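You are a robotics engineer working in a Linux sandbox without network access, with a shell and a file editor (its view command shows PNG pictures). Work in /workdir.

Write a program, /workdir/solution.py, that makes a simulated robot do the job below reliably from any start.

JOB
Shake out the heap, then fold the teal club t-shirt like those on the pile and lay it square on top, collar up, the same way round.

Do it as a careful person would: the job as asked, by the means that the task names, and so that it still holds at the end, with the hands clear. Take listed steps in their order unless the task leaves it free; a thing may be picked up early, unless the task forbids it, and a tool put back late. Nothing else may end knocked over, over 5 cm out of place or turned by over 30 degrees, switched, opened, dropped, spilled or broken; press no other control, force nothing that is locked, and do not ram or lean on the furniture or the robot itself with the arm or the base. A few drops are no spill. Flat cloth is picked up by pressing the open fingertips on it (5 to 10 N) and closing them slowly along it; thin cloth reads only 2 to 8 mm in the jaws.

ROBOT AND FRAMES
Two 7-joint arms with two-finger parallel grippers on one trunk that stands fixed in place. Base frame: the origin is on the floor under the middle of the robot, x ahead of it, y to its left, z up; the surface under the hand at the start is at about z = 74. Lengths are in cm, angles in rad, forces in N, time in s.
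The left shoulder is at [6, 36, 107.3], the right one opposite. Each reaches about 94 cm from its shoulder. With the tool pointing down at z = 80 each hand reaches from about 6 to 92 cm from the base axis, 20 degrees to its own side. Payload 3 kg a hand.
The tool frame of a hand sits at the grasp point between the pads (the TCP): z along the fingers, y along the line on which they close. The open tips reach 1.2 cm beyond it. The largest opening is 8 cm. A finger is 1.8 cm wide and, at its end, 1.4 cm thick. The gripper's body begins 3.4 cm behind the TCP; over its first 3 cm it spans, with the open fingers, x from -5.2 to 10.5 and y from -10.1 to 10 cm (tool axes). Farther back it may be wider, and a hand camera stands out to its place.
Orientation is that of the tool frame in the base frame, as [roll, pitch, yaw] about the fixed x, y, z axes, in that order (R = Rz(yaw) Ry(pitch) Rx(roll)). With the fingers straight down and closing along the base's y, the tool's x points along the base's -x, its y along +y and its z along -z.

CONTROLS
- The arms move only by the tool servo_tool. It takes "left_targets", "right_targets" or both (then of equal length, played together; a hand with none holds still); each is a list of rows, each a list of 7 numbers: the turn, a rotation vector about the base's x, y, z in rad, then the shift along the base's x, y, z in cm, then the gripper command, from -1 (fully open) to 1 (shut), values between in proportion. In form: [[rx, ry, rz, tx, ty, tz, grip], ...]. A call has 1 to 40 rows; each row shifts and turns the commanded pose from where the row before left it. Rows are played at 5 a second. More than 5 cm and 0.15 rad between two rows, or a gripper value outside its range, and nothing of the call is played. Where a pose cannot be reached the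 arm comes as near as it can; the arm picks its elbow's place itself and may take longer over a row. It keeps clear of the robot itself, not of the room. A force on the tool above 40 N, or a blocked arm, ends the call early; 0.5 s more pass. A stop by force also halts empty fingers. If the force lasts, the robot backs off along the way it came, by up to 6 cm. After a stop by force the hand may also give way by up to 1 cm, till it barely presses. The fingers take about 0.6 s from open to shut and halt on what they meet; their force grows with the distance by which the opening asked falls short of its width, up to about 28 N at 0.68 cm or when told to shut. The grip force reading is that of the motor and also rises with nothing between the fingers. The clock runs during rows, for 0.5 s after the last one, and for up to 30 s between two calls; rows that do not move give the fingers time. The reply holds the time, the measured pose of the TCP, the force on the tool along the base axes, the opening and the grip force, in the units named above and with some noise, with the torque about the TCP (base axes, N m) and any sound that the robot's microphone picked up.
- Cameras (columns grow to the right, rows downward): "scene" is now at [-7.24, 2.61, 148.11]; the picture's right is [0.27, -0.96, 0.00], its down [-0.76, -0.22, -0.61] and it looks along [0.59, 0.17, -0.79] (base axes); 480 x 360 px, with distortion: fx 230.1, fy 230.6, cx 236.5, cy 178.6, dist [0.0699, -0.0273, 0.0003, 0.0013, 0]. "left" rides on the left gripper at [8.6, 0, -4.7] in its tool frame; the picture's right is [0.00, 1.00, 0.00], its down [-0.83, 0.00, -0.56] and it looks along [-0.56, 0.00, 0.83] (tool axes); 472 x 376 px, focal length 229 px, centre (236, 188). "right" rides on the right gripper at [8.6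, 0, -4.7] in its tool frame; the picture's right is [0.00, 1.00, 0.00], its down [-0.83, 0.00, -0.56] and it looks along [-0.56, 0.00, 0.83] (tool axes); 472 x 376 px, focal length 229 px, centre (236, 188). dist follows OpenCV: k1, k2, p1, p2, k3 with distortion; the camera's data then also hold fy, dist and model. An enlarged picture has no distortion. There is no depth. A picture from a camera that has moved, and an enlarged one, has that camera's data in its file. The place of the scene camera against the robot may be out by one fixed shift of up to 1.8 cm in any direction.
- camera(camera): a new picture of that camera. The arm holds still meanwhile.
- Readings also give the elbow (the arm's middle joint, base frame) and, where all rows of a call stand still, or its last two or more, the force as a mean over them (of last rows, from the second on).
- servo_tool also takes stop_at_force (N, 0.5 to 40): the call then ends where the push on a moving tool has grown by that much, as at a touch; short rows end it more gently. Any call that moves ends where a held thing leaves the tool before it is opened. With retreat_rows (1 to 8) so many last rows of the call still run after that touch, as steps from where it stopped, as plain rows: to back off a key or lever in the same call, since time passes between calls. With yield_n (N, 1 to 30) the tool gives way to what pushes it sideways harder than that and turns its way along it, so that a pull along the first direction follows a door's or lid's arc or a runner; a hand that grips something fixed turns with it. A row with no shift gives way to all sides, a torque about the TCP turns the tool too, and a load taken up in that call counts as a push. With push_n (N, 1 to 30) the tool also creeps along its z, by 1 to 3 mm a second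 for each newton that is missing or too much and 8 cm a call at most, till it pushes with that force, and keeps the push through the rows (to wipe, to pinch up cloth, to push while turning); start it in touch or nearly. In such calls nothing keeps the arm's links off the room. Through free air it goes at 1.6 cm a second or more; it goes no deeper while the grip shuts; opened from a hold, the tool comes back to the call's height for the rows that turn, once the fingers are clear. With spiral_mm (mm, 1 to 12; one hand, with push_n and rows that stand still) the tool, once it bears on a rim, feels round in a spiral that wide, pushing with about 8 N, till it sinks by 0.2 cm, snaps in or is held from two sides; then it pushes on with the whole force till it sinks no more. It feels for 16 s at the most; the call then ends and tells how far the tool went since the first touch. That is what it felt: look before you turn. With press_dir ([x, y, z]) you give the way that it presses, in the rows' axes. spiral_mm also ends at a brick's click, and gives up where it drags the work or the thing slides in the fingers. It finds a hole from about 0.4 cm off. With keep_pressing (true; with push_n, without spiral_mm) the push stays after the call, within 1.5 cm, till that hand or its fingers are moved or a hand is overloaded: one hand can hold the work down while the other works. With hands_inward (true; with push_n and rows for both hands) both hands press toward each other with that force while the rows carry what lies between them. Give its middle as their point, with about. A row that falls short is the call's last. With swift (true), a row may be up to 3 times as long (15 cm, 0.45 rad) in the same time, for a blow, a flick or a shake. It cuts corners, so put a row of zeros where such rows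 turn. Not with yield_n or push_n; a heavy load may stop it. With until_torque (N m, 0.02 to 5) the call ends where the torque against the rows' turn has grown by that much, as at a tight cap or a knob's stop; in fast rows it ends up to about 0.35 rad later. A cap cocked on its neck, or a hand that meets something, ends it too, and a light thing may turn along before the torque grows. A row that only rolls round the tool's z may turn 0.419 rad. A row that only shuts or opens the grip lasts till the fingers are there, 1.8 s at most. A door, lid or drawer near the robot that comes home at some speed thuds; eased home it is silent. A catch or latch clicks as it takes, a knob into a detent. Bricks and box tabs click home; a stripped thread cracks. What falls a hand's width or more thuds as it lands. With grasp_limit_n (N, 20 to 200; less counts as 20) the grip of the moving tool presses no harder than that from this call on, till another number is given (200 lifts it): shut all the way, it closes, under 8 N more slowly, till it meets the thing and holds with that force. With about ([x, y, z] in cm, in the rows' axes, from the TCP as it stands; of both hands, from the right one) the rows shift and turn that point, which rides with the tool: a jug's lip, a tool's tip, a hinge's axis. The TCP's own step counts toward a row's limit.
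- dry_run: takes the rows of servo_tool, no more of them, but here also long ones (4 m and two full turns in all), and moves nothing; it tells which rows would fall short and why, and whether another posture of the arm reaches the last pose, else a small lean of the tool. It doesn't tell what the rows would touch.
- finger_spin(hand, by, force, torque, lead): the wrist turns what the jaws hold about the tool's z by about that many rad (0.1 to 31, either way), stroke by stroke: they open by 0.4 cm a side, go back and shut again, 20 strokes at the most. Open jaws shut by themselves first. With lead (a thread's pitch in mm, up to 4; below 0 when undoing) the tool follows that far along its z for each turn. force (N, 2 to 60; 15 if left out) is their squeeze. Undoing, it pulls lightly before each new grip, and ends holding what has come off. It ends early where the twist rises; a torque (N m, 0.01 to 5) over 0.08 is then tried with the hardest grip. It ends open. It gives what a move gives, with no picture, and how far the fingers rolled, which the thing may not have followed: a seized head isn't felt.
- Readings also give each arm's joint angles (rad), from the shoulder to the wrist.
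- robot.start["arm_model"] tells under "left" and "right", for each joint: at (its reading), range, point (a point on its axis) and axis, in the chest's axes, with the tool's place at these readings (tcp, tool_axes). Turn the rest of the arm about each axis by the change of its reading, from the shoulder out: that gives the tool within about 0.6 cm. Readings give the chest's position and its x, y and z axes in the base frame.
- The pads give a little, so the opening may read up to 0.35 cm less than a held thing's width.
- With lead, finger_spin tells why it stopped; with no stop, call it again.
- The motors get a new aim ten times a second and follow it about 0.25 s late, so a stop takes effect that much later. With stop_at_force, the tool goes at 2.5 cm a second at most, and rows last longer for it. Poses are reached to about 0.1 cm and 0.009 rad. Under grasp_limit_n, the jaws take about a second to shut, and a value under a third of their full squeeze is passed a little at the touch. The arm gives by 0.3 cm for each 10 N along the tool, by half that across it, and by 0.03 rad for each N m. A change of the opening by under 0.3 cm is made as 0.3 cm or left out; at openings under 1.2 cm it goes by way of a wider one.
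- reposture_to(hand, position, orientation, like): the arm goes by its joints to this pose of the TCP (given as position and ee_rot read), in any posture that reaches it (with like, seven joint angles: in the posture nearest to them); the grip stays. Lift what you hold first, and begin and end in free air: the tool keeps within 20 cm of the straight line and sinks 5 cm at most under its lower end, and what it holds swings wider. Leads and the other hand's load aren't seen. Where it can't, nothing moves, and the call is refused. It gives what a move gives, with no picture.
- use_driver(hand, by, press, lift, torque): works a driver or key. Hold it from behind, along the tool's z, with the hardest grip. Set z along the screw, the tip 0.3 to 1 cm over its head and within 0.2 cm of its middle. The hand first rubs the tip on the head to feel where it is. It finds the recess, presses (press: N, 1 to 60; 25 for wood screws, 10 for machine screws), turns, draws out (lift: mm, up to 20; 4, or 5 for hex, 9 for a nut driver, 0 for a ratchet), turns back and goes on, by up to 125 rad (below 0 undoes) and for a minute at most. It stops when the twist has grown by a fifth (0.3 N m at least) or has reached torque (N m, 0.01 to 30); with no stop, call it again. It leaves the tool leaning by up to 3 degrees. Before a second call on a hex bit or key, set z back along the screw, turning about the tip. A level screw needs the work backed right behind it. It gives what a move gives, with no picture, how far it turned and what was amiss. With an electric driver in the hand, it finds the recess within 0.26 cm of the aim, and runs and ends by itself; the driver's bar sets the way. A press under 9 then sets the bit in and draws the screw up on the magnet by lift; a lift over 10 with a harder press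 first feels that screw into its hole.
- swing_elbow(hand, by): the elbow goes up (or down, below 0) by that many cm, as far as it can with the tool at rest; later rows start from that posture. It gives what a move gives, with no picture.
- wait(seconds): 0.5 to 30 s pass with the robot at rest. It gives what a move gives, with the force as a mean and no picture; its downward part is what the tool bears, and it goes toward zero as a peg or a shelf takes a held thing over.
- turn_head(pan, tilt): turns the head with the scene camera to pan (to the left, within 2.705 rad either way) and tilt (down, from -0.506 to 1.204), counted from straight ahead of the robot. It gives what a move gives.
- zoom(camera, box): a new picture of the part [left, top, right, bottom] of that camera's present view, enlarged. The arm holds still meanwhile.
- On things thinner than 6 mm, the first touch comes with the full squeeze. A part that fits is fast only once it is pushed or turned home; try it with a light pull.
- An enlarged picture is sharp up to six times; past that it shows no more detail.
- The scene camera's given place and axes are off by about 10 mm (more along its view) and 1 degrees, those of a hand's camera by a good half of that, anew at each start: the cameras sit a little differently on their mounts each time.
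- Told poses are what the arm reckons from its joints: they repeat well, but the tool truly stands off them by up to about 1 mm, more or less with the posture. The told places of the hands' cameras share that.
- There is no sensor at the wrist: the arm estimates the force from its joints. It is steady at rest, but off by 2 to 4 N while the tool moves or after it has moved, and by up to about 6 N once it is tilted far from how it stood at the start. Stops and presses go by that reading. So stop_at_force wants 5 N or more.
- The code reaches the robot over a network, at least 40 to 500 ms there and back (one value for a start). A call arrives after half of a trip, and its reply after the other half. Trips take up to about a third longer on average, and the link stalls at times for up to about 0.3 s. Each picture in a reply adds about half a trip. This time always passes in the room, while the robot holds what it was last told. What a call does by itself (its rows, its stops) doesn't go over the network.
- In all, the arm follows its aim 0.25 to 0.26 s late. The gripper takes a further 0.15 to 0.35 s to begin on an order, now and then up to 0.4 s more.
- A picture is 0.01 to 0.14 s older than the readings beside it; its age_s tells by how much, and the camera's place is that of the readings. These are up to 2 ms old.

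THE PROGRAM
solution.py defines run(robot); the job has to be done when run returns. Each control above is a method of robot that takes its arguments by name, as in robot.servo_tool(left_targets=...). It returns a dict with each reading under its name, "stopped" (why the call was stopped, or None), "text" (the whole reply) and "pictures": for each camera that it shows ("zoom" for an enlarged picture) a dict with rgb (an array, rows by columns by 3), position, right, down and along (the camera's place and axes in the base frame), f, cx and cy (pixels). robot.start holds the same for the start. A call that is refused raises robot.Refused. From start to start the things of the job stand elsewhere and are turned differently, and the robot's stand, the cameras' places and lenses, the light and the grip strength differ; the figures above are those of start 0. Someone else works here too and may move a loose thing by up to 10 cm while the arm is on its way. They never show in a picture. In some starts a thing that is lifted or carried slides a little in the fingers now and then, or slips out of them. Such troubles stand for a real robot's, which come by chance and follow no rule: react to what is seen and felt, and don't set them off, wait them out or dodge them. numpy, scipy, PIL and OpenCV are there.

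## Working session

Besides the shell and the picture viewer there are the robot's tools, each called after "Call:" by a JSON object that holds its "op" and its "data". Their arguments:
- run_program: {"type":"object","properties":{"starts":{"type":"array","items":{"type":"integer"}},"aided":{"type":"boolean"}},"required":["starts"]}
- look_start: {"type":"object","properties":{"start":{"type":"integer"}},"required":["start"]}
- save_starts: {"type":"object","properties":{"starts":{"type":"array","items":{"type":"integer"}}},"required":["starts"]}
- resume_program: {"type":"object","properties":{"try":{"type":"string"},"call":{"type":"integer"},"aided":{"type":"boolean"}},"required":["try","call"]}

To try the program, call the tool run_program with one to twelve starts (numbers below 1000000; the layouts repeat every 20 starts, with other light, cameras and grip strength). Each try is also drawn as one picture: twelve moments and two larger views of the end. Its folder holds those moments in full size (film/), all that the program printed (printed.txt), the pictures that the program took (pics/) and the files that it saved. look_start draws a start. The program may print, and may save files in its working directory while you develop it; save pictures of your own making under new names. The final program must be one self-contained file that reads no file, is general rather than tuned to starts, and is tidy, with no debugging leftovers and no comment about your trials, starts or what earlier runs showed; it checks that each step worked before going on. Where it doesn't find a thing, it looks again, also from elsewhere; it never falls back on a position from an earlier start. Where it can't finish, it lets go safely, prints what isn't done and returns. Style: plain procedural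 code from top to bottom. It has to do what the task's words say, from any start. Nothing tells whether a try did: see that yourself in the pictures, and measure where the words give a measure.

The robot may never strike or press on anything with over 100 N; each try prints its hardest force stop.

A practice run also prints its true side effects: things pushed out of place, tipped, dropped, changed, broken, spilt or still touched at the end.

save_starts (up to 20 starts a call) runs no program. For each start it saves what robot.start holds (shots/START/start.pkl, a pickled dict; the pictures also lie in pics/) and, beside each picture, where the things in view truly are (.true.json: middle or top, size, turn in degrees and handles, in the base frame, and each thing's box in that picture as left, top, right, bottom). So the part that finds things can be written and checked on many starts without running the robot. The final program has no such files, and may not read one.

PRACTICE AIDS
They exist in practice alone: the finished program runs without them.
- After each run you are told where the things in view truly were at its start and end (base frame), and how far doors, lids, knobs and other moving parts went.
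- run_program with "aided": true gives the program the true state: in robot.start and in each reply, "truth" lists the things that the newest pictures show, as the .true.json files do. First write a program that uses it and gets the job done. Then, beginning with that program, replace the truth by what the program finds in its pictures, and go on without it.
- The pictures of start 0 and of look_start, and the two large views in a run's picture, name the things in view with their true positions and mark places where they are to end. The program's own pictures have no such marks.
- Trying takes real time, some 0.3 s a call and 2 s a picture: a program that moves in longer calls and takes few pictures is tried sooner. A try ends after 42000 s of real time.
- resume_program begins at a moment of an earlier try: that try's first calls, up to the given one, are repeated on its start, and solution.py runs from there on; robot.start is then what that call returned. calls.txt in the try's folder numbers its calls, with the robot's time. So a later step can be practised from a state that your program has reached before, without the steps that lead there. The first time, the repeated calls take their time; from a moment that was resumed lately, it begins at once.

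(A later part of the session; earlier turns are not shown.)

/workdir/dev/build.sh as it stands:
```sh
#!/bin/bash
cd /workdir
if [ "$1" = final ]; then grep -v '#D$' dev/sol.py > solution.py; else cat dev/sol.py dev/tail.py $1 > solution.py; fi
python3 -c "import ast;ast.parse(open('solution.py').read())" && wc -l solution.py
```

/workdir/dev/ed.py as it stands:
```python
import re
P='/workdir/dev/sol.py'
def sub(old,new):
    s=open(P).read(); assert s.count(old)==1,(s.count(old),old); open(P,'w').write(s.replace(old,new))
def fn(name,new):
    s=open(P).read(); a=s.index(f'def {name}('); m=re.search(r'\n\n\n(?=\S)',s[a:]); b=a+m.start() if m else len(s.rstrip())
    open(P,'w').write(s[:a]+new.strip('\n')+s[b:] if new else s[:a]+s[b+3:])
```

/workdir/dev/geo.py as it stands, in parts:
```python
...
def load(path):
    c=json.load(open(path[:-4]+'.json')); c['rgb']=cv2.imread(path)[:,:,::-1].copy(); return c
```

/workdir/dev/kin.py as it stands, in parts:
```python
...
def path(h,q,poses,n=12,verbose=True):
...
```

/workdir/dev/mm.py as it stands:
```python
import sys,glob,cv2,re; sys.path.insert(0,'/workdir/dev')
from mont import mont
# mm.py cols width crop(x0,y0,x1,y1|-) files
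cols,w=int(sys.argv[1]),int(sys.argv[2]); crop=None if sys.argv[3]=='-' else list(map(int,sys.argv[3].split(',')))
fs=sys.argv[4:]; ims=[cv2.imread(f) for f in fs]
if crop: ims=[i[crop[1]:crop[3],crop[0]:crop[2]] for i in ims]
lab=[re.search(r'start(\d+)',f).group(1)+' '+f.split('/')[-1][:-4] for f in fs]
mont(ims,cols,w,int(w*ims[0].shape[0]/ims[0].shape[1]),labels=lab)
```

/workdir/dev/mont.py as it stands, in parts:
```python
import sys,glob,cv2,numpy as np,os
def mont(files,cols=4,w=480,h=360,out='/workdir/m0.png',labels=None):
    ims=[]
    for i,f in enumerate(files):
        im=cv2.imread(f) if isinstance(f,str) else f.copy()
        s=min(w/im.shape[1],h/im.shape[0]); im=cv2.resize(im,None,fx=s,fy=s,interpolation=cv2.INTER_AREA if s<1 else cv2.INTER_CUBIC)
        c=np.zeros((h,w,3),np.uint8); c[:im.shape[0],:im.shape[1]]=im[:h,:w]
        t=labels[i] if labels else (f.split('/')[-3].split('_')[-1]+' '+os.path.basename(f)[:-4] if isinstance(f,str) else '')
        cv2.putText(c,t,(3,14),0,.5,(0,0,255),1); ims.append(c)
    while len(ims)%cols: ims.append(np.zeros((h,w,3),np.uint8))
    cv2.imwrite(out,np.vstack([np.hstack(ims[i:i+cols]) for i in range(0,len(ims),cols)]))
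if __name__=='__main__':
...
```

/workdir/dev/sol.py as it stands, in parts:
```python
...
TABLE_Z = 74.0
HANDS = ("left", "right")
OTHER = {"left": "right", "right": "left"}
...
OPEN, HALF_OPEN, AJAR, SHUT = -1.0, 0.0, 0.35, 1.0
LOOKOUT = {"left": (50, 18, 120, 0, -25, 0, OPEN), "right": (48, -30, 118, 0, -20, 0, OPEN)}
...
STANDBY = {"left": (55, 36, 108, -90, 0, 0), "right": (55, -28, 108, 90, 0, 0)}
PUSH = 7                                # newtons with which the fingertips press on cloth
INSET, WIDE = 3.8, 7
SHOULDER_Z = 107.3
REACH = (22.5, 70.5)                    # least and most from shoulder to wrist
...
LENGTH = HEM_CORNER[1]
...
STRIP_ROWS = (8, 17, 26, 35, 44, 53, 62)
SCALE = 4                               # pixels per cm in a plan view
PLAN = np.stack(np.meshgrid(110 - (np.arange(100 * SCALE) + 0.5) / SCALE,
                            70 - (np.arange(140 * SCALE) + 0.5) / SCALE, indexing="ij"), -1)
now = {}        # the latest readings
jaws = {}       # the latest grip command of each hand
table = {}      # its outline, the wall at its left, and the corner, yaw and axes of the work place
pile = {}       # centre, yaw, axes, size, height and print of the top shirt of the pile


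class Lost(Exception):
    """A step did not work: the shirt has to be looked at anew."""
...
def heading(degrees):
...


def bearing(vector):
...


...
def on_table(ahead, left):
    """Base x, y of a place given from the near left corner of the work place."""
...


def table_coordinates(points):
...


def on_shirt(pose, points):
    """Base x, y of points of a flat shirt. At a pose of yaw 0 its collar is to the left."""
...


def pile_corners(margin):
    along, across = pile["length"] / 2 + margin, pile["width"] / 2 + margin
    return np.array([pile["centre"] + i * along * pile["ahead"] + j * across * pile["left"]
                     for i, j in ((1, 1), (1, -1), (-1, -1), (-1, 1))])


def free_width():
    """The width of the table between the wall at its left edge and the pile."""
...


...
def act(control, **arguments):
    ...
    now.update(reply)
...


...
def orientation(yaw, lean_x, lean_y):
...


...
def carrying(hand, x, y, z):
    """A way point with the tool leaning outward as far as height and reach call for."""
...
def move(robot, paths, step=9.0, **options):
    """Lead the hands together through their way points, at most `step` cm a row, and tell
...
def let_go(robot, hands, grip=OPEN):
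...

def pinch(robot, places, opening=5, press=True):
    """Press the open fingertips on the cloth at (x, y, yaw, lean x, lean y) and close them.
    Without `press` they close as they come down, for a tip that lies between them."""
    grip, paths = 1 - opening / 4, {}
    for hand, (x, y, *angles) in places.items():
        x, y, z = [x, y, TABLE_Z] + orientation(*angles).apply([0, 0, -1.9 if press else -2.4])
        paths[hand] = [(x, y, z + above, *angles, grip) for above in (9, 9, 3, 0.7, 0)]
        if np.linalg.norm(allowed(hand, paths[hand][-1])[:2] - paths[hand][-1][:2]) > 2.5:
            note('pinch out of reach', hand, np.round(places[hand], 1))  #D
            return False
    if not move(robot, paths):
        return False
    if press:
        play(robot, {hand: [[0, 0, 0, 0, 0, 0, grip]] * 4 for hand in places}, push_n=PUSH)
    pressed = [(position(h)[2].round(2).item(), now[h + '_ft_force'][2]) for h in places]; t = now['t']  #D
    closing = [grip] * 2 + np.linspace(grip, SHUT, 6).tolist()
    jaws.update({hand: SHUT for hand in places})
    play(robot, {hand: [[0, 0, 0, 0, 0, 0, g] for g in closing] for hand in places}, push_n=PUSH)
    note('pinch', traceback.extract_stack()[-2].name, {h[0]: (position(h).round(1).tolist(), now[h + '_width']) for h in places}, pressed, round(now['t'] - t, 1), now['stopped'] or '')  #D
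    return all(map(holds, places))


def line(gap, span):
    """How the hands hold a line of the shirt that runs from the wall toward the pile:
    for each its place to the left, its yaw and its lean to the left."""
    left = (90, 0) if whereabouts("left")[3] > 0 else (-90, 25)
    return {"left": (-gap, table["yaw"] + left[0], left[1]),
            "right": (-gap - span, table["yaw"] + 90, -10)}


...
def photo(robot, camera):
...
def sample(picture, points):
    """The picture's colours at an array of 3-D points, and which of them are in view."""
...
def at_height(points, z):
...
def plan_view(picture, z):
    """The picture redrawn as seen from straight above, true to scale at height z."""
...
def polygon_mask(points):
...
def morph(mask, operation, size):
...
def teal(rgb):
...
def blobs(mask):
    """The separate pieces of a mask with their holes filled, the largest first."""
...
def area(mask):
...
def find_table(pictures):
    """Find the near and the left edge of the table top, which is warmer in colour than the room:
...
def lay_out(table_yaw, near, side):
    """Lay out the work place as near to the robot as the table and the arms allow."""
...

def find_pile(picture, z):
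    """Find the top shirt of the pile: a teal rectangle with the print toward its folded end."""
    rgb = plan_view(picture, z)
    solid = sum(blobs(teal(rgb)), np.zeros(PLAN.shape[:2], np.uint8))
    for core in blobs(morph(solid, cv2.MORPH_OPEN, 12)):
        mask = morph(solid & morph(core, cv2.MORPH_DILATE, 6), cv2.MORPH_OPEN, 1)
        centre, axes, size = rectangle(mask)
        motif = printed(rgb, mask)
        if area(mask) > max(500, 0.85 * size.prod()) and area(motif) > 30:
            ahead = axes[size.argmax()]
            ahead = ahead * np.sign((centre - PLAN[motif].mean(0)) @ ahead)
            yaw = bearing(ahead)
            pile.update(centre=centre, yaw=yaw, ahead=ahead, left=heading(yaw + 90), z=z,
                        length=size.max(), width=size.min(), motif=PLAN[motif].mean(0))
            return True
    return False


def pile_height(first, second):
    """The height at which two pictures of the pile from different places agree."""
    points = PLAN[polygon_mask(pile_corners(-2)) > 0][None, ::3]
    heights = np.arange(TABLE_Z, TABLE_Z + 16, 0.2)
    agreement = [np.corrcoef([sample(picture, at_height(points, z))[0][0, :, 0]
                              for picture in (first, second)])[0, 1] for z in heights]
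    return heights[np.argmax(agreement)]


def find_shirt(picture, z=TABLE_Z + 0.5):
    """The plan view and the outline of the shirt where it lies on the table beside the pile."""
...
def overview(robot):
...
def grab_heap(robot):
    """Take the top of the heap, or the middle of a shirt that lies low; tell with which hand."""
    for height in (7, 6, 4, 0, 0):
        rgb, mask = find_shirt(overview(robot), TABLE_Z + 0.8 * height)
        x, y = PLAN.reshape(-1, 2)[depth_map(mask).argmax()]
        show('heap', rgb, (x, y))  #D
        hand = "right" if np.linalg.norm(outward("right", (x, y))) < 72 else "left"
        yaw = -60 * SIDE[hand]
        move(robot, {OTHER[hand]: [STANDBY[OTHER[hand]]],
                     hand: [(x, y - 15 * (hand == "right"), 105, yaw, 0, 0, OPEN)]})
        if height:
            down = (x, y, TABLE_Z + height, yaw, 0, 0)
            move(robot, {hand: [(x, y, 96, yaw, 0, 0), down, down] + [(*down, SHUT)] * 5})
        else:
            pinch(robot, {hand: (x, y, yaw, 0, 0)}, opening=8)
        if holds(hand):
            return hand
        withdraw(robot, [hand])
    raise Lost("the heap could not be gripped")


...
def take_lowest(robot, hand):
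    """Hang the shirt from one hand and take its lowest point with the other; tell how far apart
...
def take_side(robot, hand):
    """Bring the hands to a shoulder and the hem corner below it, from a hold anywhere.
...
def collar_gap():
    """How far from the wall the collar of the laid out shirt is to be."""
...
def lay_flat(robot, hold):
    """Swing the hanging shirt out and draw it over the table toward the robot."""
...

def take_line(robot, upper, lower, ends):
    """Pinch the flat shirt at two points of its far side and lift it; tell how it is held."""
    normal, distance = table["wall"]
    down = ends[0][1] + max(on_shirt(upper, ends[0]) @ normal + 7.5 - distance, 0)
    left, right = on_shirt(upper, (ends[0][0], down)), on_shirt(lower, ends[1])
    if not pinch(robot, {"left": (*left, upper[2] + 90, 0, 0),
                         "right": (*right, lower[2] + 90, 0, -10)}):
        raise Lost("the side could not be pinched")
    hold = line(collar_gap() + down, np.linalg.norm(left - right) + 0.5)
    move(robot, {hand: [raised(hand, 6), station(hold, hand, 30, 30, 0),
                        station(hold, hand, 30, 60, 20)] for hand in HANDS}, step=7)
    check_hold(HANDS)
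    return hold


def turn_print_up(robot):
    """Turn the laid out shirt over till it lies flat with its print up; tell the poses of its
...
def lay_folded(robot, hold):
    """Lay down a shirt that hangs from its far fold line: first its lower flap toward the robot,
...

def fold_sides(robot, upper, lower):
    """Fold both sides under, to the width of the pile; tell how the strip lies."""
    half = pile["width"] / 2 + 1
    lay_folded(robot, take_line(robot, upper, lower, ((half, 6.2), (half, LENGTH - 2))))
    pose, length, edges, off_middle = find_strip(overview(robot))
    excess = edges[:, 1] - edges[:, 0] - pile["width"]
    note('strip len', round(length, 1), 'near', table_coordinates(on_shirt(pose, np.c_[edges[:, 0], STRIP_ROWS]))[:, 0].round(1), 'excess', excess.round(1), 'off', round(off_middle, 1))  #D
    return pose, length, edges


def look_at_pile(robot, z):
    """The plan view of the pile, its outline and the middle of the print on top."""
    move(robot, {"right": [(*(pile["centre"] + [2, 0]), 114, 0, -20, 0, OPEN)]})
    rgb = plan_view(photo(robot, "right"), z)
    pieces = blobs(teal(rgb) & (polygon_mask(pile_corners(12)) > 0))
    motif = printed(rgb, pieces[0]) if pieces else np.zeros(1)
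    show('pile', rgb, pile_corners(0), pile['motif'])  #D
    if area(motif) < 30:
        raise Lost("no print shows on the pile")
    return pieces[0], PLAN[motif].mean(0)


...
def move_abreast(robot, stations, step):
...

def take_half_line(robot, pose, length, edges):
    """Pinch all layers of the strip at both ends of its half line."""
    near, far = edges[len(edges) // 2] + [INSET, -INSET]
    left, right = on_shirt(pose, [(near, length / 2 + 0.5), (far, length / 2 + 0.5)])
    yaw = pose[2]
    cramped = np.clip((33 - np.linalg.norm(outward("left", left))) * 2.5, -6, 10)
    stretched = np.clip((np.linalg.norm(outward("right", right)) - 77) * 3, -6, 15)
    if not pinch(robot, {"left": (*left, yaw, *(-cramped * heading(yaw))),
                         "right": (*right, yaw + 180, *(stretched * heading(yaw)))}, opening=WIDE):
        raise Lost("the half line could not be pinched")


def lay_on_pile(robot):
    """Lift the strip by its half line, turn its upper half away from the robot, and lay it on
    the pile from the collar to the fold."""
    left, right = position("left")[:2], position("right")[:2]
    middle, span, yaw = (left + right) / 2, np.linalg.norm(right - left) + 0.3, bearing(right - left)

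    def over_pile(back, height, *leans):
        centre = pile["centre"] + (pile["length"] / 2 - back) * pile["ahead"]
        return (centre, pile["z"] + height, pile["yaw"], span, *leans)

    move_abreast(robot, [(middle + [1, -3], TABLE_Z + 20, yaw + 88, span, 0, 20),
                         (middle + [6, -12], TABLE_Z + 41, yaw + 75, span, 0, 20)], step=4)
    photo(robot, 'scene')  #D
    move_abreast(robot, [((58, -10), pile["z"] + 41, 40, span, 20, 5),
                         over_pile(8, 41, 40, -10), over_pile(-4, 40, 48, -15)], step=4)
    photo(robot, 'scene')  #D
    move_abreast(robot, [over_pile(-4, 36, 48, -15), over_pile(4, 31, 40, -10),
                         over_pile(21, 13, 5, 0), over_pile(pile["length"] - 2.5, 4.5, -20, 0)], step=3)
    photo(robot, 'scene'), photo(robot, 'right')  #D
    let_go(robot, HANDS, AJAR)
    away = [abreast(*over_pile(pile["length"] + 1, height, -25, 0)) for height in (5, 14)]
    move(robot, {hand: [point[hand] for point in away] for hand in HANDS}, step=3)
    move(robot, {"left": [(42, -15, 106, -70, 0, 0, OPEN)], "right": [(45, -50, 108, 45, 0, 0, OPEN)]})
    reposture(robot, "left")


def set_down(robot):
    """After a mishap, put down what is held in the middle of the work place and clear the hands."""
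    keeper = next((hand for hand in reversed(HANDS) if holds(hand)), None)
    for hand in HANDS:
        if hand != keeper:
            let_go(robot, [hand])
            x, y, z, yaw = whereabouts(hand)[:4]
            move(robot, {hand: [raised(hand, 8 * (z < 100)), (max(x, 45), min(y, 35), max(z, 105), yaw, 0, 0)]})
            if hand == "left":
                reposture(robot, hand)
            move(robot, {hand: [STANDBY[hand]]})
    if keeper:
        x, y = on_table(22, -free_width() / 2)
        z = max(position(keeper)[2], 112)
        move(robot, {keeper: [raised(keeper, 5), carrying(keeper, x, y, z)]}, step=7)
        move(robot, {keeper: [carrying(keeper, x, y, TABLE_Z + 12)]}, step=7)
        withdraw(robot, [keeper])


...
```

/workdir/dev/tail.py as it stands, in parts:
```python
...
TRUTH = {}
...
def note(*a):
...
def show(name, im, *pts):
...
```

View /workdir/runs/018_start8/film.png

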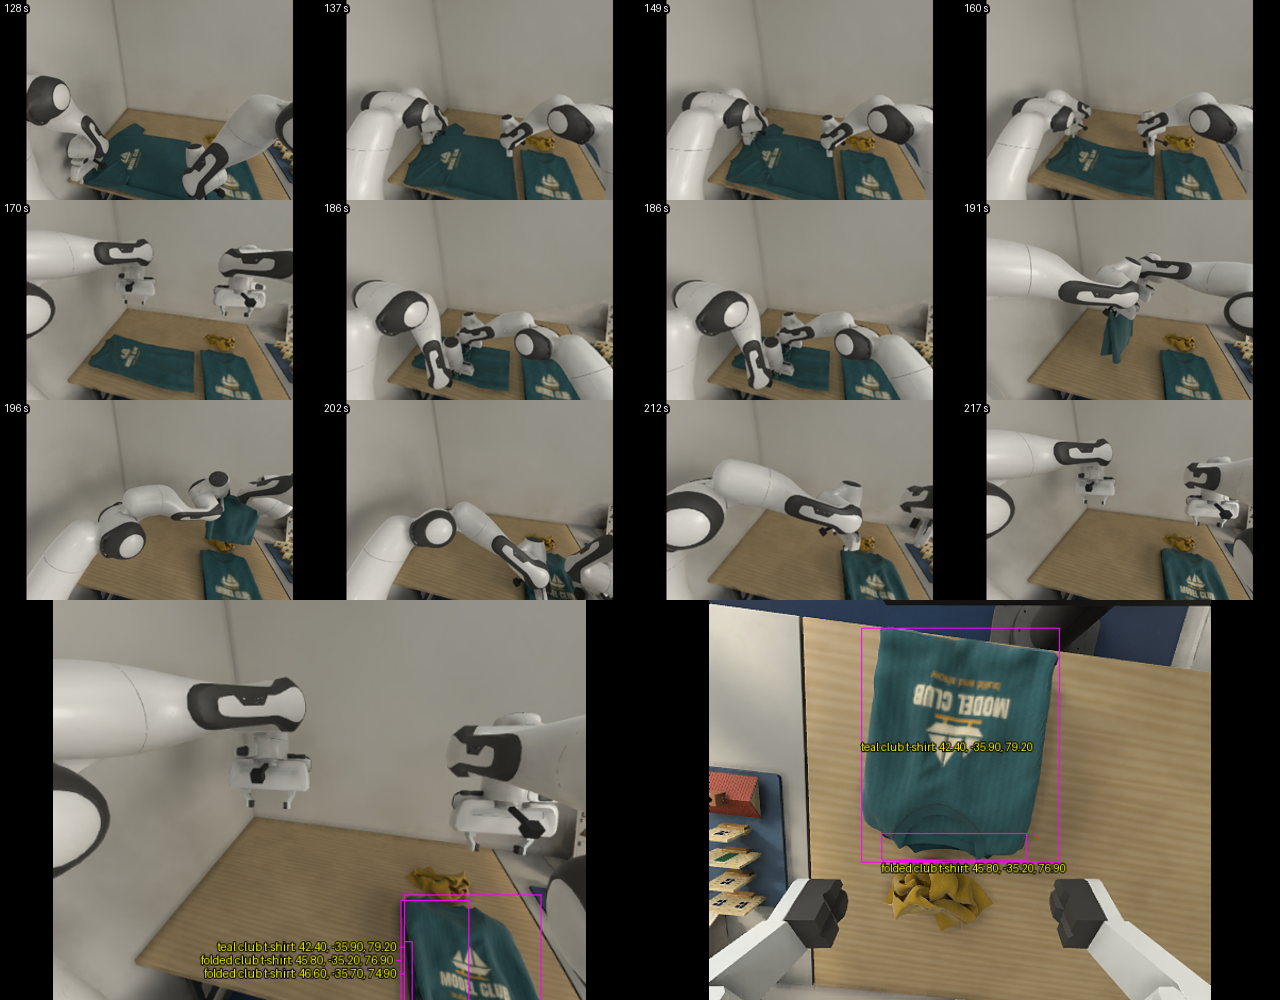

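View /workdir/m0.png

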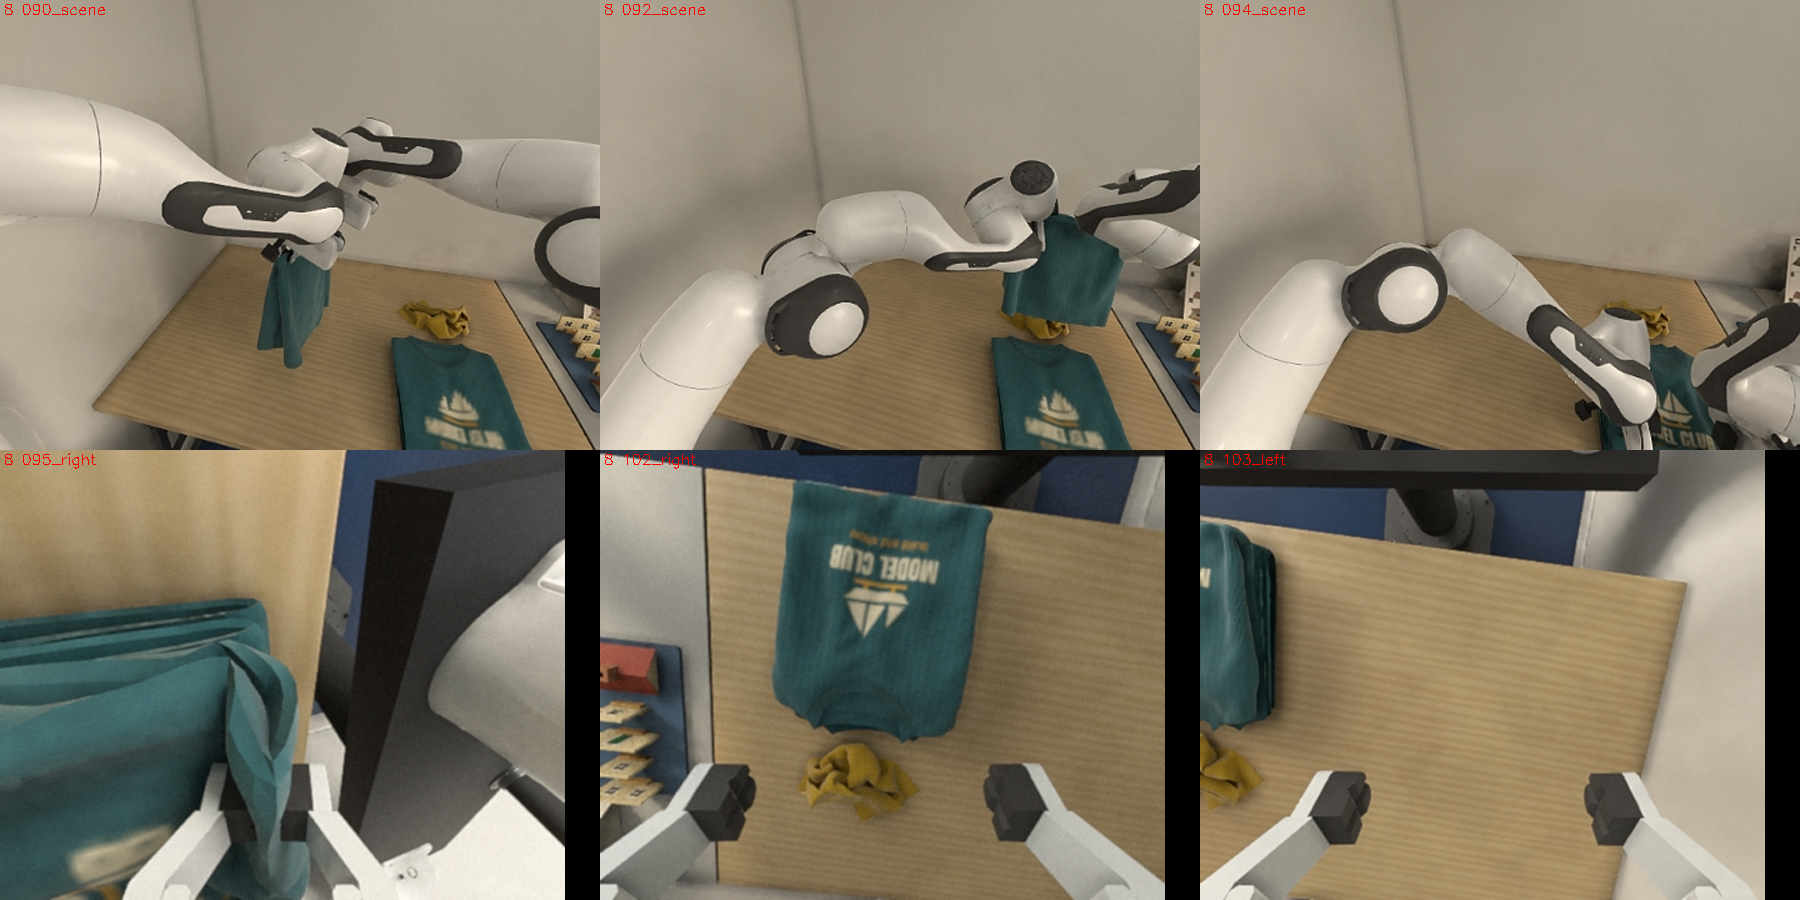

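```bash
cd /workdir; python3 - <<'EOF'
import json,glob
for s in (0,1,2,3,4,8,9,10):
    fs=glob.glob(f'shots/{s}/pics/*scene*.true.json')
    d=json.load(open(fs[0]))
    things=d if isinstance(d,list) else d.get('things',d)
    for t in things:
        if 'folded' in t['name']: print(s,{k:v for k,v in t.items() if k not in('box','name')})
print([t for t in things if 'teal' in t['name']])
EOF
python3 - <<'EOF'
import cv2
im=cv2.imread('/workdir/runs/018_start8/d014_pile.png')[160:370,330:530]
cv2.imwrite('/workdir/m1.png',cv2.resize(im,None,fx=4,fy=4,interpolation=cv2.INTER_CUBIC))
EOF
```

```text
0 {'centre': [51.4, -33.0, 76.9], 'size': [28.6, 37.2, 2.0], 'yaw': -84.0, 'tilt': 0, 'foot_top_z': [76.0, 77.9]}
0 {'centre': [52.3, -33.4, 74.9], 'size': [28.6, 37.2, 2.0], 'yaw': -85.0, 'tilt': 0, 'foot_top_z': [73.6, 76.2]}
1 {'centre': [44.1, -32.3, 76.9], 'size': [28.6, 37.2, 2.0], 'yaw': -89.0, 'tilt': 0, 'foot_top_z': [76.0, 77.9]}
1 {'centre': [44.9, -32.7, 74.9], 'size': [28.6, 37.2, 2.0], 'yaw': -90.0, 'tilt': 0, 'foot_top_z': [73.6, 76.2]}
2 {'centre': [51.0, -31.9, 76.9], 'size': [28.6, 37.2, 2.0], 'yaw': -84.0, 'tilt': 0, 'foot_top_z': [76.0, 77.9]}
2 {'centre': [51.9, -32.2, 74.9], 'size': [28.6, 37.2, 2.0], 'yaw': -85.0, 'tilt': 0, 'foot_top_z': [73.6, 76.2]}
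3 {'centre': [49.4, -29.4, 76.9], 'size': [28.6, 37.2, 2.0], 'yaw': -81.0, 'tilt': 0, 'foot_top_z': [76.0, 77.9]}
3 {'centre': [50.1, -29.6, 74.9], 'size': [28.6, 37.2, 2.0], 'yaw': -83.0, 'tilt': 0, 'foot_top_z': [73.6, 76.2]}
4 {'centre': [47.8, -32.8, 76.9], 'size': [28.6, 37.2, 2.0], 'yaw': -87.0, 'tilt': 0, 'foot_top_z': [76.0, 77.9]}
8 {'centre': [45.8, -35.2, 76.9], 'size': [28.6, 37.2, 2.0], 'yaw': -96.0, 'tilt': 0, 'foot_top_z': [76.0, 77.9]}
8 {'centre': [46.6, -35.7, 74.9], 'size': [28.6, 37.2, 2.0], 'yaw': -98.0, 'tilt': 0, 'foot_top_z': [73.6, 76.2]}
9 {'centre': [44.4, -34.1, 76.9], 'size': [28.6, 37.2, 2.0], 'yaw': -95.0, 'tilt': 0, 'foot_top_z': [76.0, 77.9]}
9 {'centre': [45.0, -34.4, 74.9], 'size': [28.6, 37.2, 2.0], 'yaw': -96.0, 'tilt': 0, 'foot_top_z': [73.6, 76.2]}
10 {'centre': [42.5, -40.0, 76.9], 'size': [28.6, 37.2, 2.0], 'yaw': -94.0, 'tilt': 0, 'foot_top_z': [76.0, 77.9]}
10 {'centre': [43.3, -40.4, 74.9], 'size': [28.6, 37.2, 2.0], 'yaw': -96.0, 'tilt': 0, 'foot_top_z': [73.6, 76.2]}
[{'name': 'teal club t-shirt', 'centre': [45.0, 5.9, 78.4], 'corners': [[55.2, -2.2, 75.0], [52.0, 12.8, 80.1], [36.7, 13.8, 74.3], [37.2, -7.9, 74.7]], 'top_z': 88.4, 'own_corners': [[35.7, 6.0, 74.3], [46.3, 7.6, 74.2], [35.9, -5.8, 75.2], [38.7, 12.4, 74.1]], 'lies_open': 0.12, 'neck': [55.6, 1.8, 74.4], 'box': [210, 150, 270, 209]}]
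```

View /workdir/m1.png

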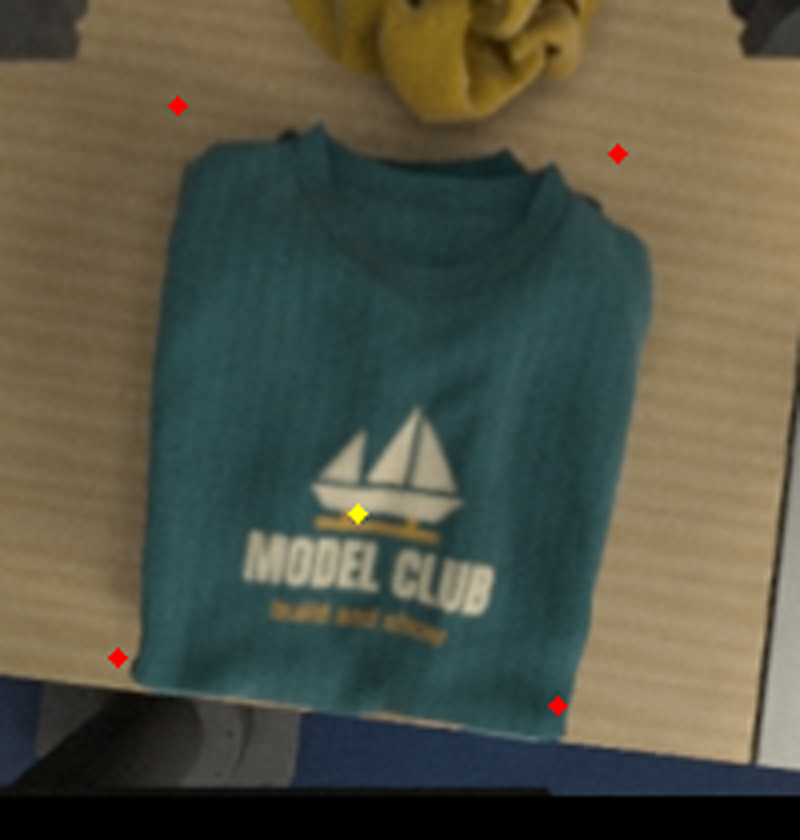

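```bash
cd /workdir; cp dev/sol.py dev/sol_018.py; cat > /tmp/e.py <<'EOF'
import sys; sys.path.insert(0,'dev')
from ed import *
sub('''INSET, WIDE = 3.8, 7
''','''TWO_LAYERS, FOUR_LAYERS = 0.29, 0.55    # the least that the jaws read on a pinch of so many
''')
sub('''pile = {}       # centre, yaw, axes, size, height and print of the top shirt of the pile
''','''pile = {}       # centre, yaw, axes, size, height and looks of the top shirt of the pile
camera_shift = np.zeros(3)      # what is to be added to the told place of the right camera
''')
sub('''def pile_corners(margin):''','''def put_pile(centre, yaw):
    pile.update(centre=centre, yaw=yaw, ahead=heading(yaw), left=heading(yaw + 90))


def pile_coordinates(points):
    return (points - pile["centre"]) @ np.array([pile["ahead"], pile["left"]]).T


def pile_corners(margin):''')
sub('''def pinch(robot, places, opening=5, press=True):''','''def pinch(robot, places, opening=5, press=True, level=TABLE_Z):''')
sub('''[x, y, TABLE_Z] + orientation(*angles)''','''[x, y, level] + orientation(*angles)''')
sub('''def line(gap, span):''','''def pinch_layers(robot, places, opening, least):
    """Pinch till the jaws of both hands read at least so much; tell whether they do."""
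    for attempt in range(3):
        if attempt:
            let_go(robot, HANDS, 1 - opening / 4)
        if pinch(robot, places, opening) and min(now[hand + "_width"] for hand in HANDS) >= least:
            return True
    return False


def line(gap, span):''')
sub('''            ahead = ahead * np.sign((centre - PLAN[motif].mean(0)) @ ahead)
            yaw = bearing(ahead)
            pile.update(centre=centre, yaw=yaw, ahead=ahead, left=heading(yaw + 90), z=z,
                        length=size.max(), width=size.min(), motif=PLAN[motif].mean(0))
''','''            put_pile(centre, bearing(ahead * np.sign((centre - PLAN[motif].mean(0)) @ ahead)))
            pile.update(z=z, length=size.max(), width=size.min())
            pile.update(looks=pile_patch(picture, pile["yaw"], z, -2))
''')
sub('''def find_pile(picture, z):''','''def pile_patch(picture, yaw, z, margin):
    """The red of a rectangle round the pile's centre, in which the print stands out."""
    ahead, left = (np.arange(-half * SCALE, half * SCALE) / SCALE
                   for half in np.round([pile["length"] / 2, pile["width"] / 2]) + margin)
    points = ahead[:, None, None] * heading(yaw) + left[None, :, None] * heading(yaw + 90)
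    return sample(picture, at_height(pile["centre"] + points, z))[0][..., 0].copy()


def find_pile(picture, z):''')
sub('''def pile_height(first, second):''','''def find_top_shirt(picture, z):
    """The centre and the yaw of the folded shirt that lies on top of the pile, by its print."""
    fits = []
    for yaw in pile["yaw"] + np.arange(-30, 31):
        scores = cv2.matchTemplate(pile_patch(picture, yaw, z, 10), pile["looks"], cv2.TM_CCOEFF_NORMED)
        ahead, left = np.array(np.unravel_index(scores.argmax(), scores.shape)) / SCALE - 12
        fits.append((scores.max(), pile["centre"] + ahead * heading(yaw) + left * heading(yaw + 90), yaw))
    score, centre, yaw = max(fits, key=lambda fit: fit[0])
    note('top shirt', round(float(score), 2), pile_coordinates(centre).round(1), round(yaw - pile['yaw']))  #D
    show('pile', plan_view(picture, z), pile_corners(0), centre)  #D
    if score < 0.5:
        raise Lost("no print shows on the pile")
    return centre, yaw


def pile_height(first, second):''')
fn('survey','''
def look_down(robot, place, z, yaw=0):
    """A picture from the right hand, above a place at height z."""
    move(robot, {"right": [(*(place + 2 * heading(yaw)), z + 37, yaw, *(-20 * heading(yaw)), OPEN)]})
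    picture = photo(robot, "right")
    return {**picture, "position": picture["position"] + camera_shift}


def survey(robot):
    """Measure the table and the pile with the hand cameras."""
    move(robot, {hand: [LOOKOUT[hand]] for hand in HANDS})
    lay_out(*find_table([photo(robot, hand) for hand in HANDS]))
    places, z = [(46, -32), (50, -50), (50, -12), (66, -32)], TABLE_Z + 4
    if not any(find_pile(look_down(robot, place, z + 3), z) for place in places):
        raise Lost("the pile was not found")
    aside, turned, above = (look_down(robot, pile["centre"] + [0, offset], z, yaw)
                            for offset, yaw in ((18, 0), (0, 180), (0, 0)))
    z = pile_height(aside, above)
    if not find_pile(above, z):
        raise Lost("the pile could not be measured")
    # With the hand turned round, the camera errs the opposite way.
    camera_shift[:2] = (find_top_shirt(turned, z)[0] - pile["centre"]) / 2
    put_pile(pile["centre"] + camera_shift[:2], pile["yaw"])
    note('pile', {k: np.round(v, 1).tolist() for k, v in pile.items() if k not in ('ahead', 'left', 'looks')}, 'free', round(free_width(), 1))  #D
    pickle.dump((table, pile, camera_shift), open('state.pkl', 'wb'))  #D
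    act(robot.turn_head, pan=0.1, tilt=0.5)
''')
sub('''    for height in (7, 6, 4, 0, 0):
        rgb, mask = find_shirt(overview(robot), TABLE_Z + 0.8 * height)
''','''    for height in (7, 4, 0, 0, 0):
        rgb, mask = find_shirt(overview(robot), TABLE_Z + 0.8 * height)
        if height and area(mask) > 900:
            continue
''')
sub('''def take_line(robot, upper, lower, ends):''','''def take_line(robot, upper, lower, ends, least=0):''')
sub('''    if not pinch(robot, {"left": (*left, upper[2] + 90, 0, 0),
                         "right": (*right, lower[2] + 90, 0, -10)}):
''','''    places = {"left": (*left, upper[2] + 90, 0, 0), "right": (*right, lower[2] + 90, 0, -10)}
    if not pinch_layers(robot, places, 5, least):
''')
fn('fold_sides','''
def fold_sides(robot, upper, lower):
    """Fold both sides under, to the width of the pile."""
    half = pile["width"] / 2 + 1
    lay_folded(robot, take_line(robot, upper, lower, ((half, 6.2), (half, LENGTH - 2)), TWO_LAYERS))
''')
fn('look_at_pile','')
sub('''def take_half_line(robot, pose, length, edges):
    """Pinch all layers of the strip at both ends of its half line."""
    near, far = edges[len(edges) // 2] + [INSET, -INSET]
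    left, right = on_shirt(pose, [(near, length / 2 + 0.5), (far, length / 2 + 0.5)])
''','''def take_half_line(robot):
    """Check the strip that the side folds left, and pinch all its layers at both ends of its
    half line."""
    move(robot, {"left": [(45, 32, 118, 0, 0, 0)], "right": [(50, -5, 114, 0, -20, 0)]})
    middle = on_table(19, -collar_gap() - LENGTH / 2 - 6)
    pose, length, edges, off_middle = find_strip(look_down(robot, middle, TABLE_Z + 4))
    excess = edges[:, 1] - edges[:, 0] - pile["width"]
    note('strip len', round(length, 1), 'near', table_coordinates(on_shirt(pose, np.c_[edges[:, 0], STRIP_ROWS]))[:, 0].round(1), 'excess', excess.round(1), 'off', round(off_middle, 1))  #D
    if excess.max() > 2.5 or excess.min() < -3.5 or abs(off_middle) > 2.5 or abs(length - LENGTH) > 6:
        raise Lost("the sides are not folded evenly")
    near, far = edges[len(edges) // 2] + [3.8, -3.8]
    left, right = on_shirt(pose, [(near, pile["length"] - 1.2), (far, pile["length"] - 1.2)])
''')
sub('''    if not pinch(robot, {"left": (*left, yaw, *(-cramped * heading(yaw))),
                         "right": (*right, yaw + 180, *(stretched * heading(yaw)))}, opening=WIDE):
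''','''    places = {"left": (*left, yaw, *(-cramped * heading(yaw))),
              "right": (*right, yaw + 180, *(stretched * heading(yaw)))}
    if not pinch_layers(robot, places, 7, FOUR_LAYERS):
''')
sub('''over_pile(pile["length"] - 2.5, 4.5, -20, 0)''','''over_pile(pile["length"] - 3, 4.5, -20, 0)''')
sub('''    photo(robot, 'scene')  #D
    move_abreast(robot, [((58''','''    move_abreast(robot, [((58''')
sub('''def set_down(robot):''','''def check_pile(robot):
    """See that the shirt lies square on the pile, with nothing sticking out."""
    picture = look_down(robot, pile["centre"], pile["z"])
    outline = blobs(teal(plan_view(picture, pile["z"] + 1.5)) & (polygon_mask(pile_corners(12)) > 0))
    centre, yaw = find_top_shirt(picture, pile["z"] + 2)
    overhang = abs(pile_coordinates(PLAN[outline[0] > 0])) - [pile["length"] / 2, pile["width"] / 2]
    pc = pile_coordinates(PLAN[outline[0] > 0]); note('PLACED over far/left', (pc.max(0) - [pile["length"] / 2, pile["width"] / 2]).round(1), 'near/right', (-pc.min(0) - [pile["length"] / 2, pile["width"] / 2]).round(1), 't', now['t'])  #D
    if overhang.max() > 2.5 or abs(pile_coordinates(centre)).max() > 2.5 or abs(yaw - pile["yaw"]) > 6:
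        raise Lost("the shirt does not lie square on the pile")


def clear_pile(robot):
    """Take the shirt up again if it lies on the pile with too little of it on the table."""
    picture = overview(robot)
    try:
        if area(morph(find_shirt(picture)[1], cv2.MORPH_OPEN, 14)):
            return
    except Lost:
        pass
    move(robot, {"left": [STANDBY["left"]]})
    pinch(robot, {"right": (*pile["centre"], 60, 0, 0)}, level=pile["z"] + 1)
    move(robot, {"right": [carrying("right", *pile["centre"], pile["z"] + 60)]}, step=5)
    set_down(robot)


def set_down(robot):''')
fn('run','''
def fold_shirt(robot):
    hand = grab_heap(robot)
    take_lowest(robot, hand)
    lay_flat(robot, take_side(robot, OTHER[hand]))
    fold_sides(robot, *turn_print_up(robot))
    put_pile(*find_top_shirt(look_down(robot, pile["centre"], pile["z"]), pile["z"]))
    take_half_line(robot)
    lay_on_pile(robot)
    check_pile(robot)


def run(robot):
    now.update(robot.start)
    jaws.update(left=OPEN, right=OPEN)
    try:
        survey(robot)
    except Lost as trouble:
        print(f"The shirt is not folded: {trouble}.")
        return
    for attempt in range(8):
        try:
            if attempt:
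                clear_pile(robot)
            fold_shirt(robot)
            note('DONE')  #D
            print("The shirt lies folded on the pile.")
            return
        except Lost as trouble:
            note('LOST', trouble, 't', now['t'])  #D
            print(f"Attempt {attempt + 1} failed: {trouble}.")
            set_down(robot)
    print("The shirt does not lie neatly folded on the pile.")
''')
EOF
python3 /tmp/e.py
cat > dev/x_arm.py <<'EOF'

def job(robot):
    global holds, pinch_layers, TABLE_Z, photo, find_strip
    now.update(robot.start)
    jaws.update(left=OPEN, right=OPEN)
    survey(robot)
    note('TRUE pile', TRUTH['folded club t-shirt']['centre'], [t['centre'] for t in robot.start['truth'] if 'folded' in t['name']][0])
    holds = lambda hand: True
    pinch_layers = lambda robot, places, *a: move(robot, {h: [(*([p[0], p[1], TABLE_Z] + a * orientation(*p[2:]).apply([0, 0, -1])), *p[2:]) for a in (19, 15)] for h, p in places.items()})
    find_strip = lambda p: (show('strip', plan_view(p, 75), on_table(19, -collar_gap()), on_table(19, -collar_gap() - 69.5)), (np.array([*on_table(19, -collar_gap()), table["yaw"]]), 69.5, np.tile([-13.1, 13.1], (7, 1)), 0))[1]
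    put_pile(*find_top_shirt(look_down(robot, pile["centre"], pile["z"]), pile["z"]))
    take_half_line(robot)
    lay_on_pile(robot)
    check_pile(robot)
EOF
dev/build.sh dev/x_arm.py
```

```text
1079 solution.py
```

Call:
{"op": "run_program", "data": {"starts": [0,8,10,3], "aided": true}}

```text
start 0: the program ran to its end; ended at 46 s after 30 calls; force stops 0; side effects: none; picture: runs/019_start0/film.png
truly, at the start (base frame, cm): teal club t-shirt middle [47.5, 8.2, 78.4], its own corners (two of the hem, then the upper outer ends) [[56.7, 9.8, 74.3], [46.6, 6.2, 74.2], [54.3, 21.4, 75.2], [54.9, 2.9, 74.1]], the middle of its top edge [36.3, 10.3, 74.4], 12% lying open; folded club t-shirt middle [51.4, -33.0, 76.9], turned -84.0 degrees; folded club t-shirt middle [52.3, -33.4, 74.9], turned -85.0 degrees; yellow cloth middle [79.0, -33.2, 76.6], its own corners [[76.8, -33.4, 74.1], [83.3, -43.1, 75.6], [84.5, -24.4, 76.0], [79.5, -19.3, 74.2]], 21% lying open
truly, at the end (base frame, cm): teal club t-shirt middle [47.5, 8.2, 78.4], its own corners (two of the hem, then the upper outer ends) [[56.7, 9.8, 74.3], [46.6, 6.2, 74.2], [54.3, 21.4, 75.2], [54.9, 2.9, 74.1]], the middle of its top edge [36.3, 10.3, 74.4], 12% lying open; folded club t-shirt middle [51.4, -33.0, 76.9], turned -84.0 degrees; folded club t-shirt middle [52.3, -33.4, 74.9], turned -85.0 degrees
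table 6.0 [20.4 56.7] work 2.4 [27.9 57.6]
top shirt 0.99 [-0.8  0.7] 1
pile {'centre': [51.0, -33.1], 'yaw': 7.1, 'z': 76.6, 'length': 34.9, 'width': 27.7} free 76.4
TRUE pile [52.3, -33.4, 74.9] [51.4, -33.0, 76.9]
top shirt 1.0 [0. 0.] 0
strip len 69.5 near [5.9 5.9 5.9 5.9 5.9 5.9 5.9] excess [-1.5 -1.5 -1.5 -1.5 -1.5 -1.5 -1.5] off 0
top shirt 0.98 [ 0.2 -0. ] -1
PLACED over far/left [-0.8 -0.3] near/right [-0.5 -0.6] t 46.1
calls 30 sim 46.1 real 41

start 8: the program ran to its end; ended at 55 s after 30 calls; force stops 0; side effects: none; picture: runs/019_start8/film.png
truly, at the start (base frame, cm): teal club t-shirt middle [50.7, 5.9, 78.4], its own corners (two of the hem, then the upper outer ends) [[60.0, 5.6, 74.3], [49.4, 4.2, 74.2], [60.1, 17.4, 75.2], [56.8, -0.8, 74.1]], the middle of its top edge [40.2, 10.3, 74.4], 12% lying open; yellow cloth middle [72.7, -41.2, 76.6], its own corners [[70.5, -41.0, 74.1], [74.8, -51.8, 75.6], [80.0, -33.7, 76.0], [76.1, -27.7, 74.2]], 21% lying open; folded club t-shirt middle [45.8, -35.2, 76.9], turned -96.0 degrees; folded club t-shirt middle [46.6, -35.7, 74.9], turned -98.0 degrees
truly, at the end (base frame, cm): teal club t-shirt middle [50.7, 5.9, 78.4], its own corners (two of the hem, then the upper outer ends) [[60.0, 5.6, 74.3], [49.4, 4.2, 74.2], [60.1, 17.4, 75.2], [56.8, -0.8, 74.1]], the middle of its top edge [40.2, 10.3, 74.4], 12% lying open; folded club t-shirt middle [45.8, -35.2, 76.9], turned -96.0 degrees; folded club t-shirt middle [46.6, -35.7, 74.9], turned -98.0 degrees
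table -7.0 [34.5 57.5] work -7.0 [37.4 56.1]
top shirt 0.99 [1.2 1.3] 1
pile {'centre': [45.3, -35.1], 'yaw': -6.2, 'z': 77.6, 'length': 34.7, 'width': 27.7} free 75.5
TRUE pile [46.6, -35.7, 74.9] [45.8, -35.2, 76.9]
top shirt 1.0 [0. 0.] 0
strip len 69.5 near [5.9 5.9 5.9 5.9 5.9 5.9 5.9] excess [-1.5 -1.5 -1.5 -1.5 -1.5 -1.5 -1.5] off 0
top shirt 0.98 [ 0.2 -0. ] 0
PLACED over far/left [-0.4 -0.4] near/right [-0.5 -0.5] t 54.6
calls 30 sim 54.6 real 46

start 10: the program ran to its end; ended at 54 s after 30 calls; force stops 0; side effects: none; picture: runs/019_start10/film.png
truly, at the start (base frame, cm): teal club t-shirt middle [45.0, 5.9, 78.4], its own corners (two of the hem, then the upper outer ends) [[35.7, 6.0, 74.3], [46.3, 7.6, 74.2], [35.9, -5.8, 75.2], [38.7, 12.4, 74.1]], the middle of its top edge [55.6, 1.8, 74.4], 12% lying open; folded club t-shirt middle [42.5, -40.0, 76.9], turned -94.0 degrees; folded club t-shirt middle [43.3, -40.4, 74.9], turned -96.0 degrees; yellow cloth middle [69.6, -45.3, 76.6], its own corners [[67.3, -45.1, 74.1], [71.9, -55.8, 75.6], [76.6, -37.6, 76.0], [72.6, -31.7, 74.2]], 21% lying open
truly, at the end (base frame, cm): teal club t-shirt middle [45.0, 5.9, 78.4], its own corners (two of the hem, then the upper outer ends) [[35.7, 6.0, 74.3], [46.3, 7.6, 74.2], [35.9, -5.8, 75.2], [38.7, 12.4, 74.1]], the middle of its top edge [55.6, 1.8, 74.4], 12% lying open; folded club t-shirt middle [42.5, -40.0, 76.9], turned -94.0 degrees; folded club t-shirt middle [43.3, -40.4, 74.9], turned -96.0 degrees
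table -6.0 [29.4 52.5] work -3.4 [32.2 50.3]
top shirt 0.99 [0.8 0.2] 0
pile {'centre': [42.0, -40.3], 'yaw': -3.2, 'z': 77.0, 'length': 34.9, 'width': 27.8} free 76.0
TRUE pile [43.3, -40.4, 74.9] [42.5, -40.0, 76.9]
top shirt 1.0 [0. 0.] 0
strip len 69.5 near [5.9 5.9 5.9 5.9 5.9 5.9 5.9] excess [-1.6 -1.6 -1.6 -1.6 -1.6 -1.6 -1.6] off 0
top shirt 0.98 [0. 0.] 0
PLACED over far/left [-0.6 -0.4] near/right [-0.4 -0.5] t 53.8
calls 30 sim 53.8 real 45

start 3: the program ran to its end; ended at 22 s after 18 calls; force stops 0; side effects: none; picture: runs/019_start3/film.png
truly, at the start (base frame, cm): teal club t-shirt middle [43.0, 15.6, 78.4], its own corners (two of the hem, then the upper outer ends) [[33.8, 13.8, 74.3], [43.8, 17.5, 74.2], [36.3, 2.3, 75.2], [35.5, 20.7, 74.1]], the middle of its top edge [54.2, 13.6, 74.4], 12% lying open; folded club t-shirt middle [49.4, -29.4, 76.9], turned -81.0 degrees; yellow cloth middle [77.2, -29.7, 76.6], its own corners [[75.0, -30.0, 74.1], [81.6, -39.5, 75.6], [82.6, -20.8, 76.0], [77.4, -15.8, 74.2]], 21% lying open; folded club t-shirt middle [50.1, -29.6, 74.9], turned -83.0 degrees
truly, at the end (base frame, cm): teal club t-shirt middle [43.0, 15.6, 78.4], its own corners (two of the hem, then the upper outer ends) [[33.8, 13.8, 74.3], [43.8, 17.5, 74.2], [36.3, 2.3, 75.2], [35.5, 20.7, 74.1]], the middle of its top edge [54.2, 13.6, 74.4], 12% lying open
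table 6.0 [18.1 59.5] work 0.6 [28.  61.2]
top shirt 1.0 [1.  0.2] 0
pile {'centre': [48.9, -29.6], 'yaw': 9.3, 'z': 77.2, 'length': 35.1, 'width': 28.1} free 74.5
TRUE pile [50.1, -29.6, 74.9] [49.4, -29.4, 76.9]
top shirt 1.0 [0. 0.] 0
strip len 69.5 near [5.9 5.9 5.9 5.9 5.9 5.9 5.9] excess [-1.9 -1.9 -1.9 -1.9 -1.9 -1.9 -1.9] off 0
SHORT {'l': ([39.0, 26.0, 97.0], [37.0, 25.0, 89.0]), 'r': ([53.0, 24.0, 97.0], [55.0, 25.0, 89.0])} stopped in row 12 (left hand): the arm was blocked (arm near the other arm); the commanded pose is now the measured one ['take_half_line', '<lambda>']
Traceback (most recent call last):
  File "solution.py", line 1062, in run
    job(Spy(robot))
    ~~~^^^^^^^^^^^^
  File "solution.py", line 1077, in job
    take_half_line(robot)
    ~~~~~~~~~~~~~~^^^^^^^
  File "solution.py", line 900, in take_half_line
    raise Lost("the half line could not be pinched")
<run_path>.Lost: the half line could not be pinched

calls 18 sim 21.8 real 21
```

```bash
cd /workdir; grep -v TRUE runs/019_start3/log.txt | sed -n '/^\[15\]/,/^\[19\]/p' | cut -c1-200 | head -20; python3 dev/mm.py 2 560 - runs/019_start*/d*strip.png; python3 - <<'EOF'
import pickle
d=pickle.load(open('/workdir/shots/8/start.pkl','rb'))
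m=d['arm_model']['left']
print([j['range'] for j in (m['joints'] if 'joints' in m else m)])
EOF
```

```text
[15] servo_tool take_half_line rows 3 real 1 t 15.2 
     l [ 45.   31.9 118.1] w 8.0 F [0.6, 0.1, -0.3] elb [ -3.  33. 139.] q [-0.14 -0.54  0.19  2.31  0.11  1.37  0.  ]
     r [ 49.9  -5.1 114. ] w 8.0 F [1.6, -0.3, 0.1] elb [ 17. -30. 138.] q [0.35 0.13 0.21 1.7  0.15 1.62 0.55]
[16] servo_tool take_half_line/look_down rows 3 real 2 t 17.3 
     l [ 45.  32. 118.] w 8.0 F [-0.9, -0.5, -0.4] elb [ -3.  33. 139.] q [-0.14 -0.54  0.19  2.31  0.1   1.36  0.  ]
     r [ 48.5  17.  115.1] w 8.0 F [0.6, -0.5, -0.8] elb [ 25. -18. 127.] q [0.64 0.68 0.31 0.89 0.09 1.82 0.92]
[17] camera take_half_line/look_down/photo rows 0 real 0 t None 
  # strip len 69.5 near [5.9 5.9 5.9 5.9 5.9 5.9 5.9] excess [-1.9 -1.9 -1.9 -1.9 -1.9 -1.9 -1.9] off 0
[18] servo_tool take_half_line/<lambda> rows 13 real 4 t 21.8 stopped in row 12 (left hand): the arm was blocked (arm near the other arm); the commanded pose is now the measured one
     l [38.8 26.2 97.2] w 8.0 F [-0.1, 0.6, -0.6] elb [ -4.  33. 138.] q [-0.04 -0.55  0.37  2.86  0.26  0.78  0.11]
     r [53.3 23.7 96.6] w 8.0 F [-0.3, -0.1, 1.1] elb [ 34. -20. 115.] q [ 0.26  1.27  1.39  1.09 -1.26  1.55 -1.28]
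  # SHORT {'l': ([39.0, 26.0, 97.0], [37.0, 25.0, 89.0]), 'r': ([53.0, 24.0, 97.0], [55.0, 25.0, 89.0])} stopped in row 12 (left hand): the arm was blocked (arm near the other arm); the commanded pose
  # Traceback (most recent call last):
  File "solution.py", line 1062, in run
    job(Spy(robot))
    ~~~^^^^^^^^^^^^
  File "solution.py", line 1077, in job
    take_half_line(robot)
    ~~~~~~~~~~~~~~^^^^^^^
  File "solution.py", line 900, in take_half_lineTraceback (most recent call last):
  File "<stdin>", line 4, in <module>
TypeError: string indices must be integers, not 'str'
```

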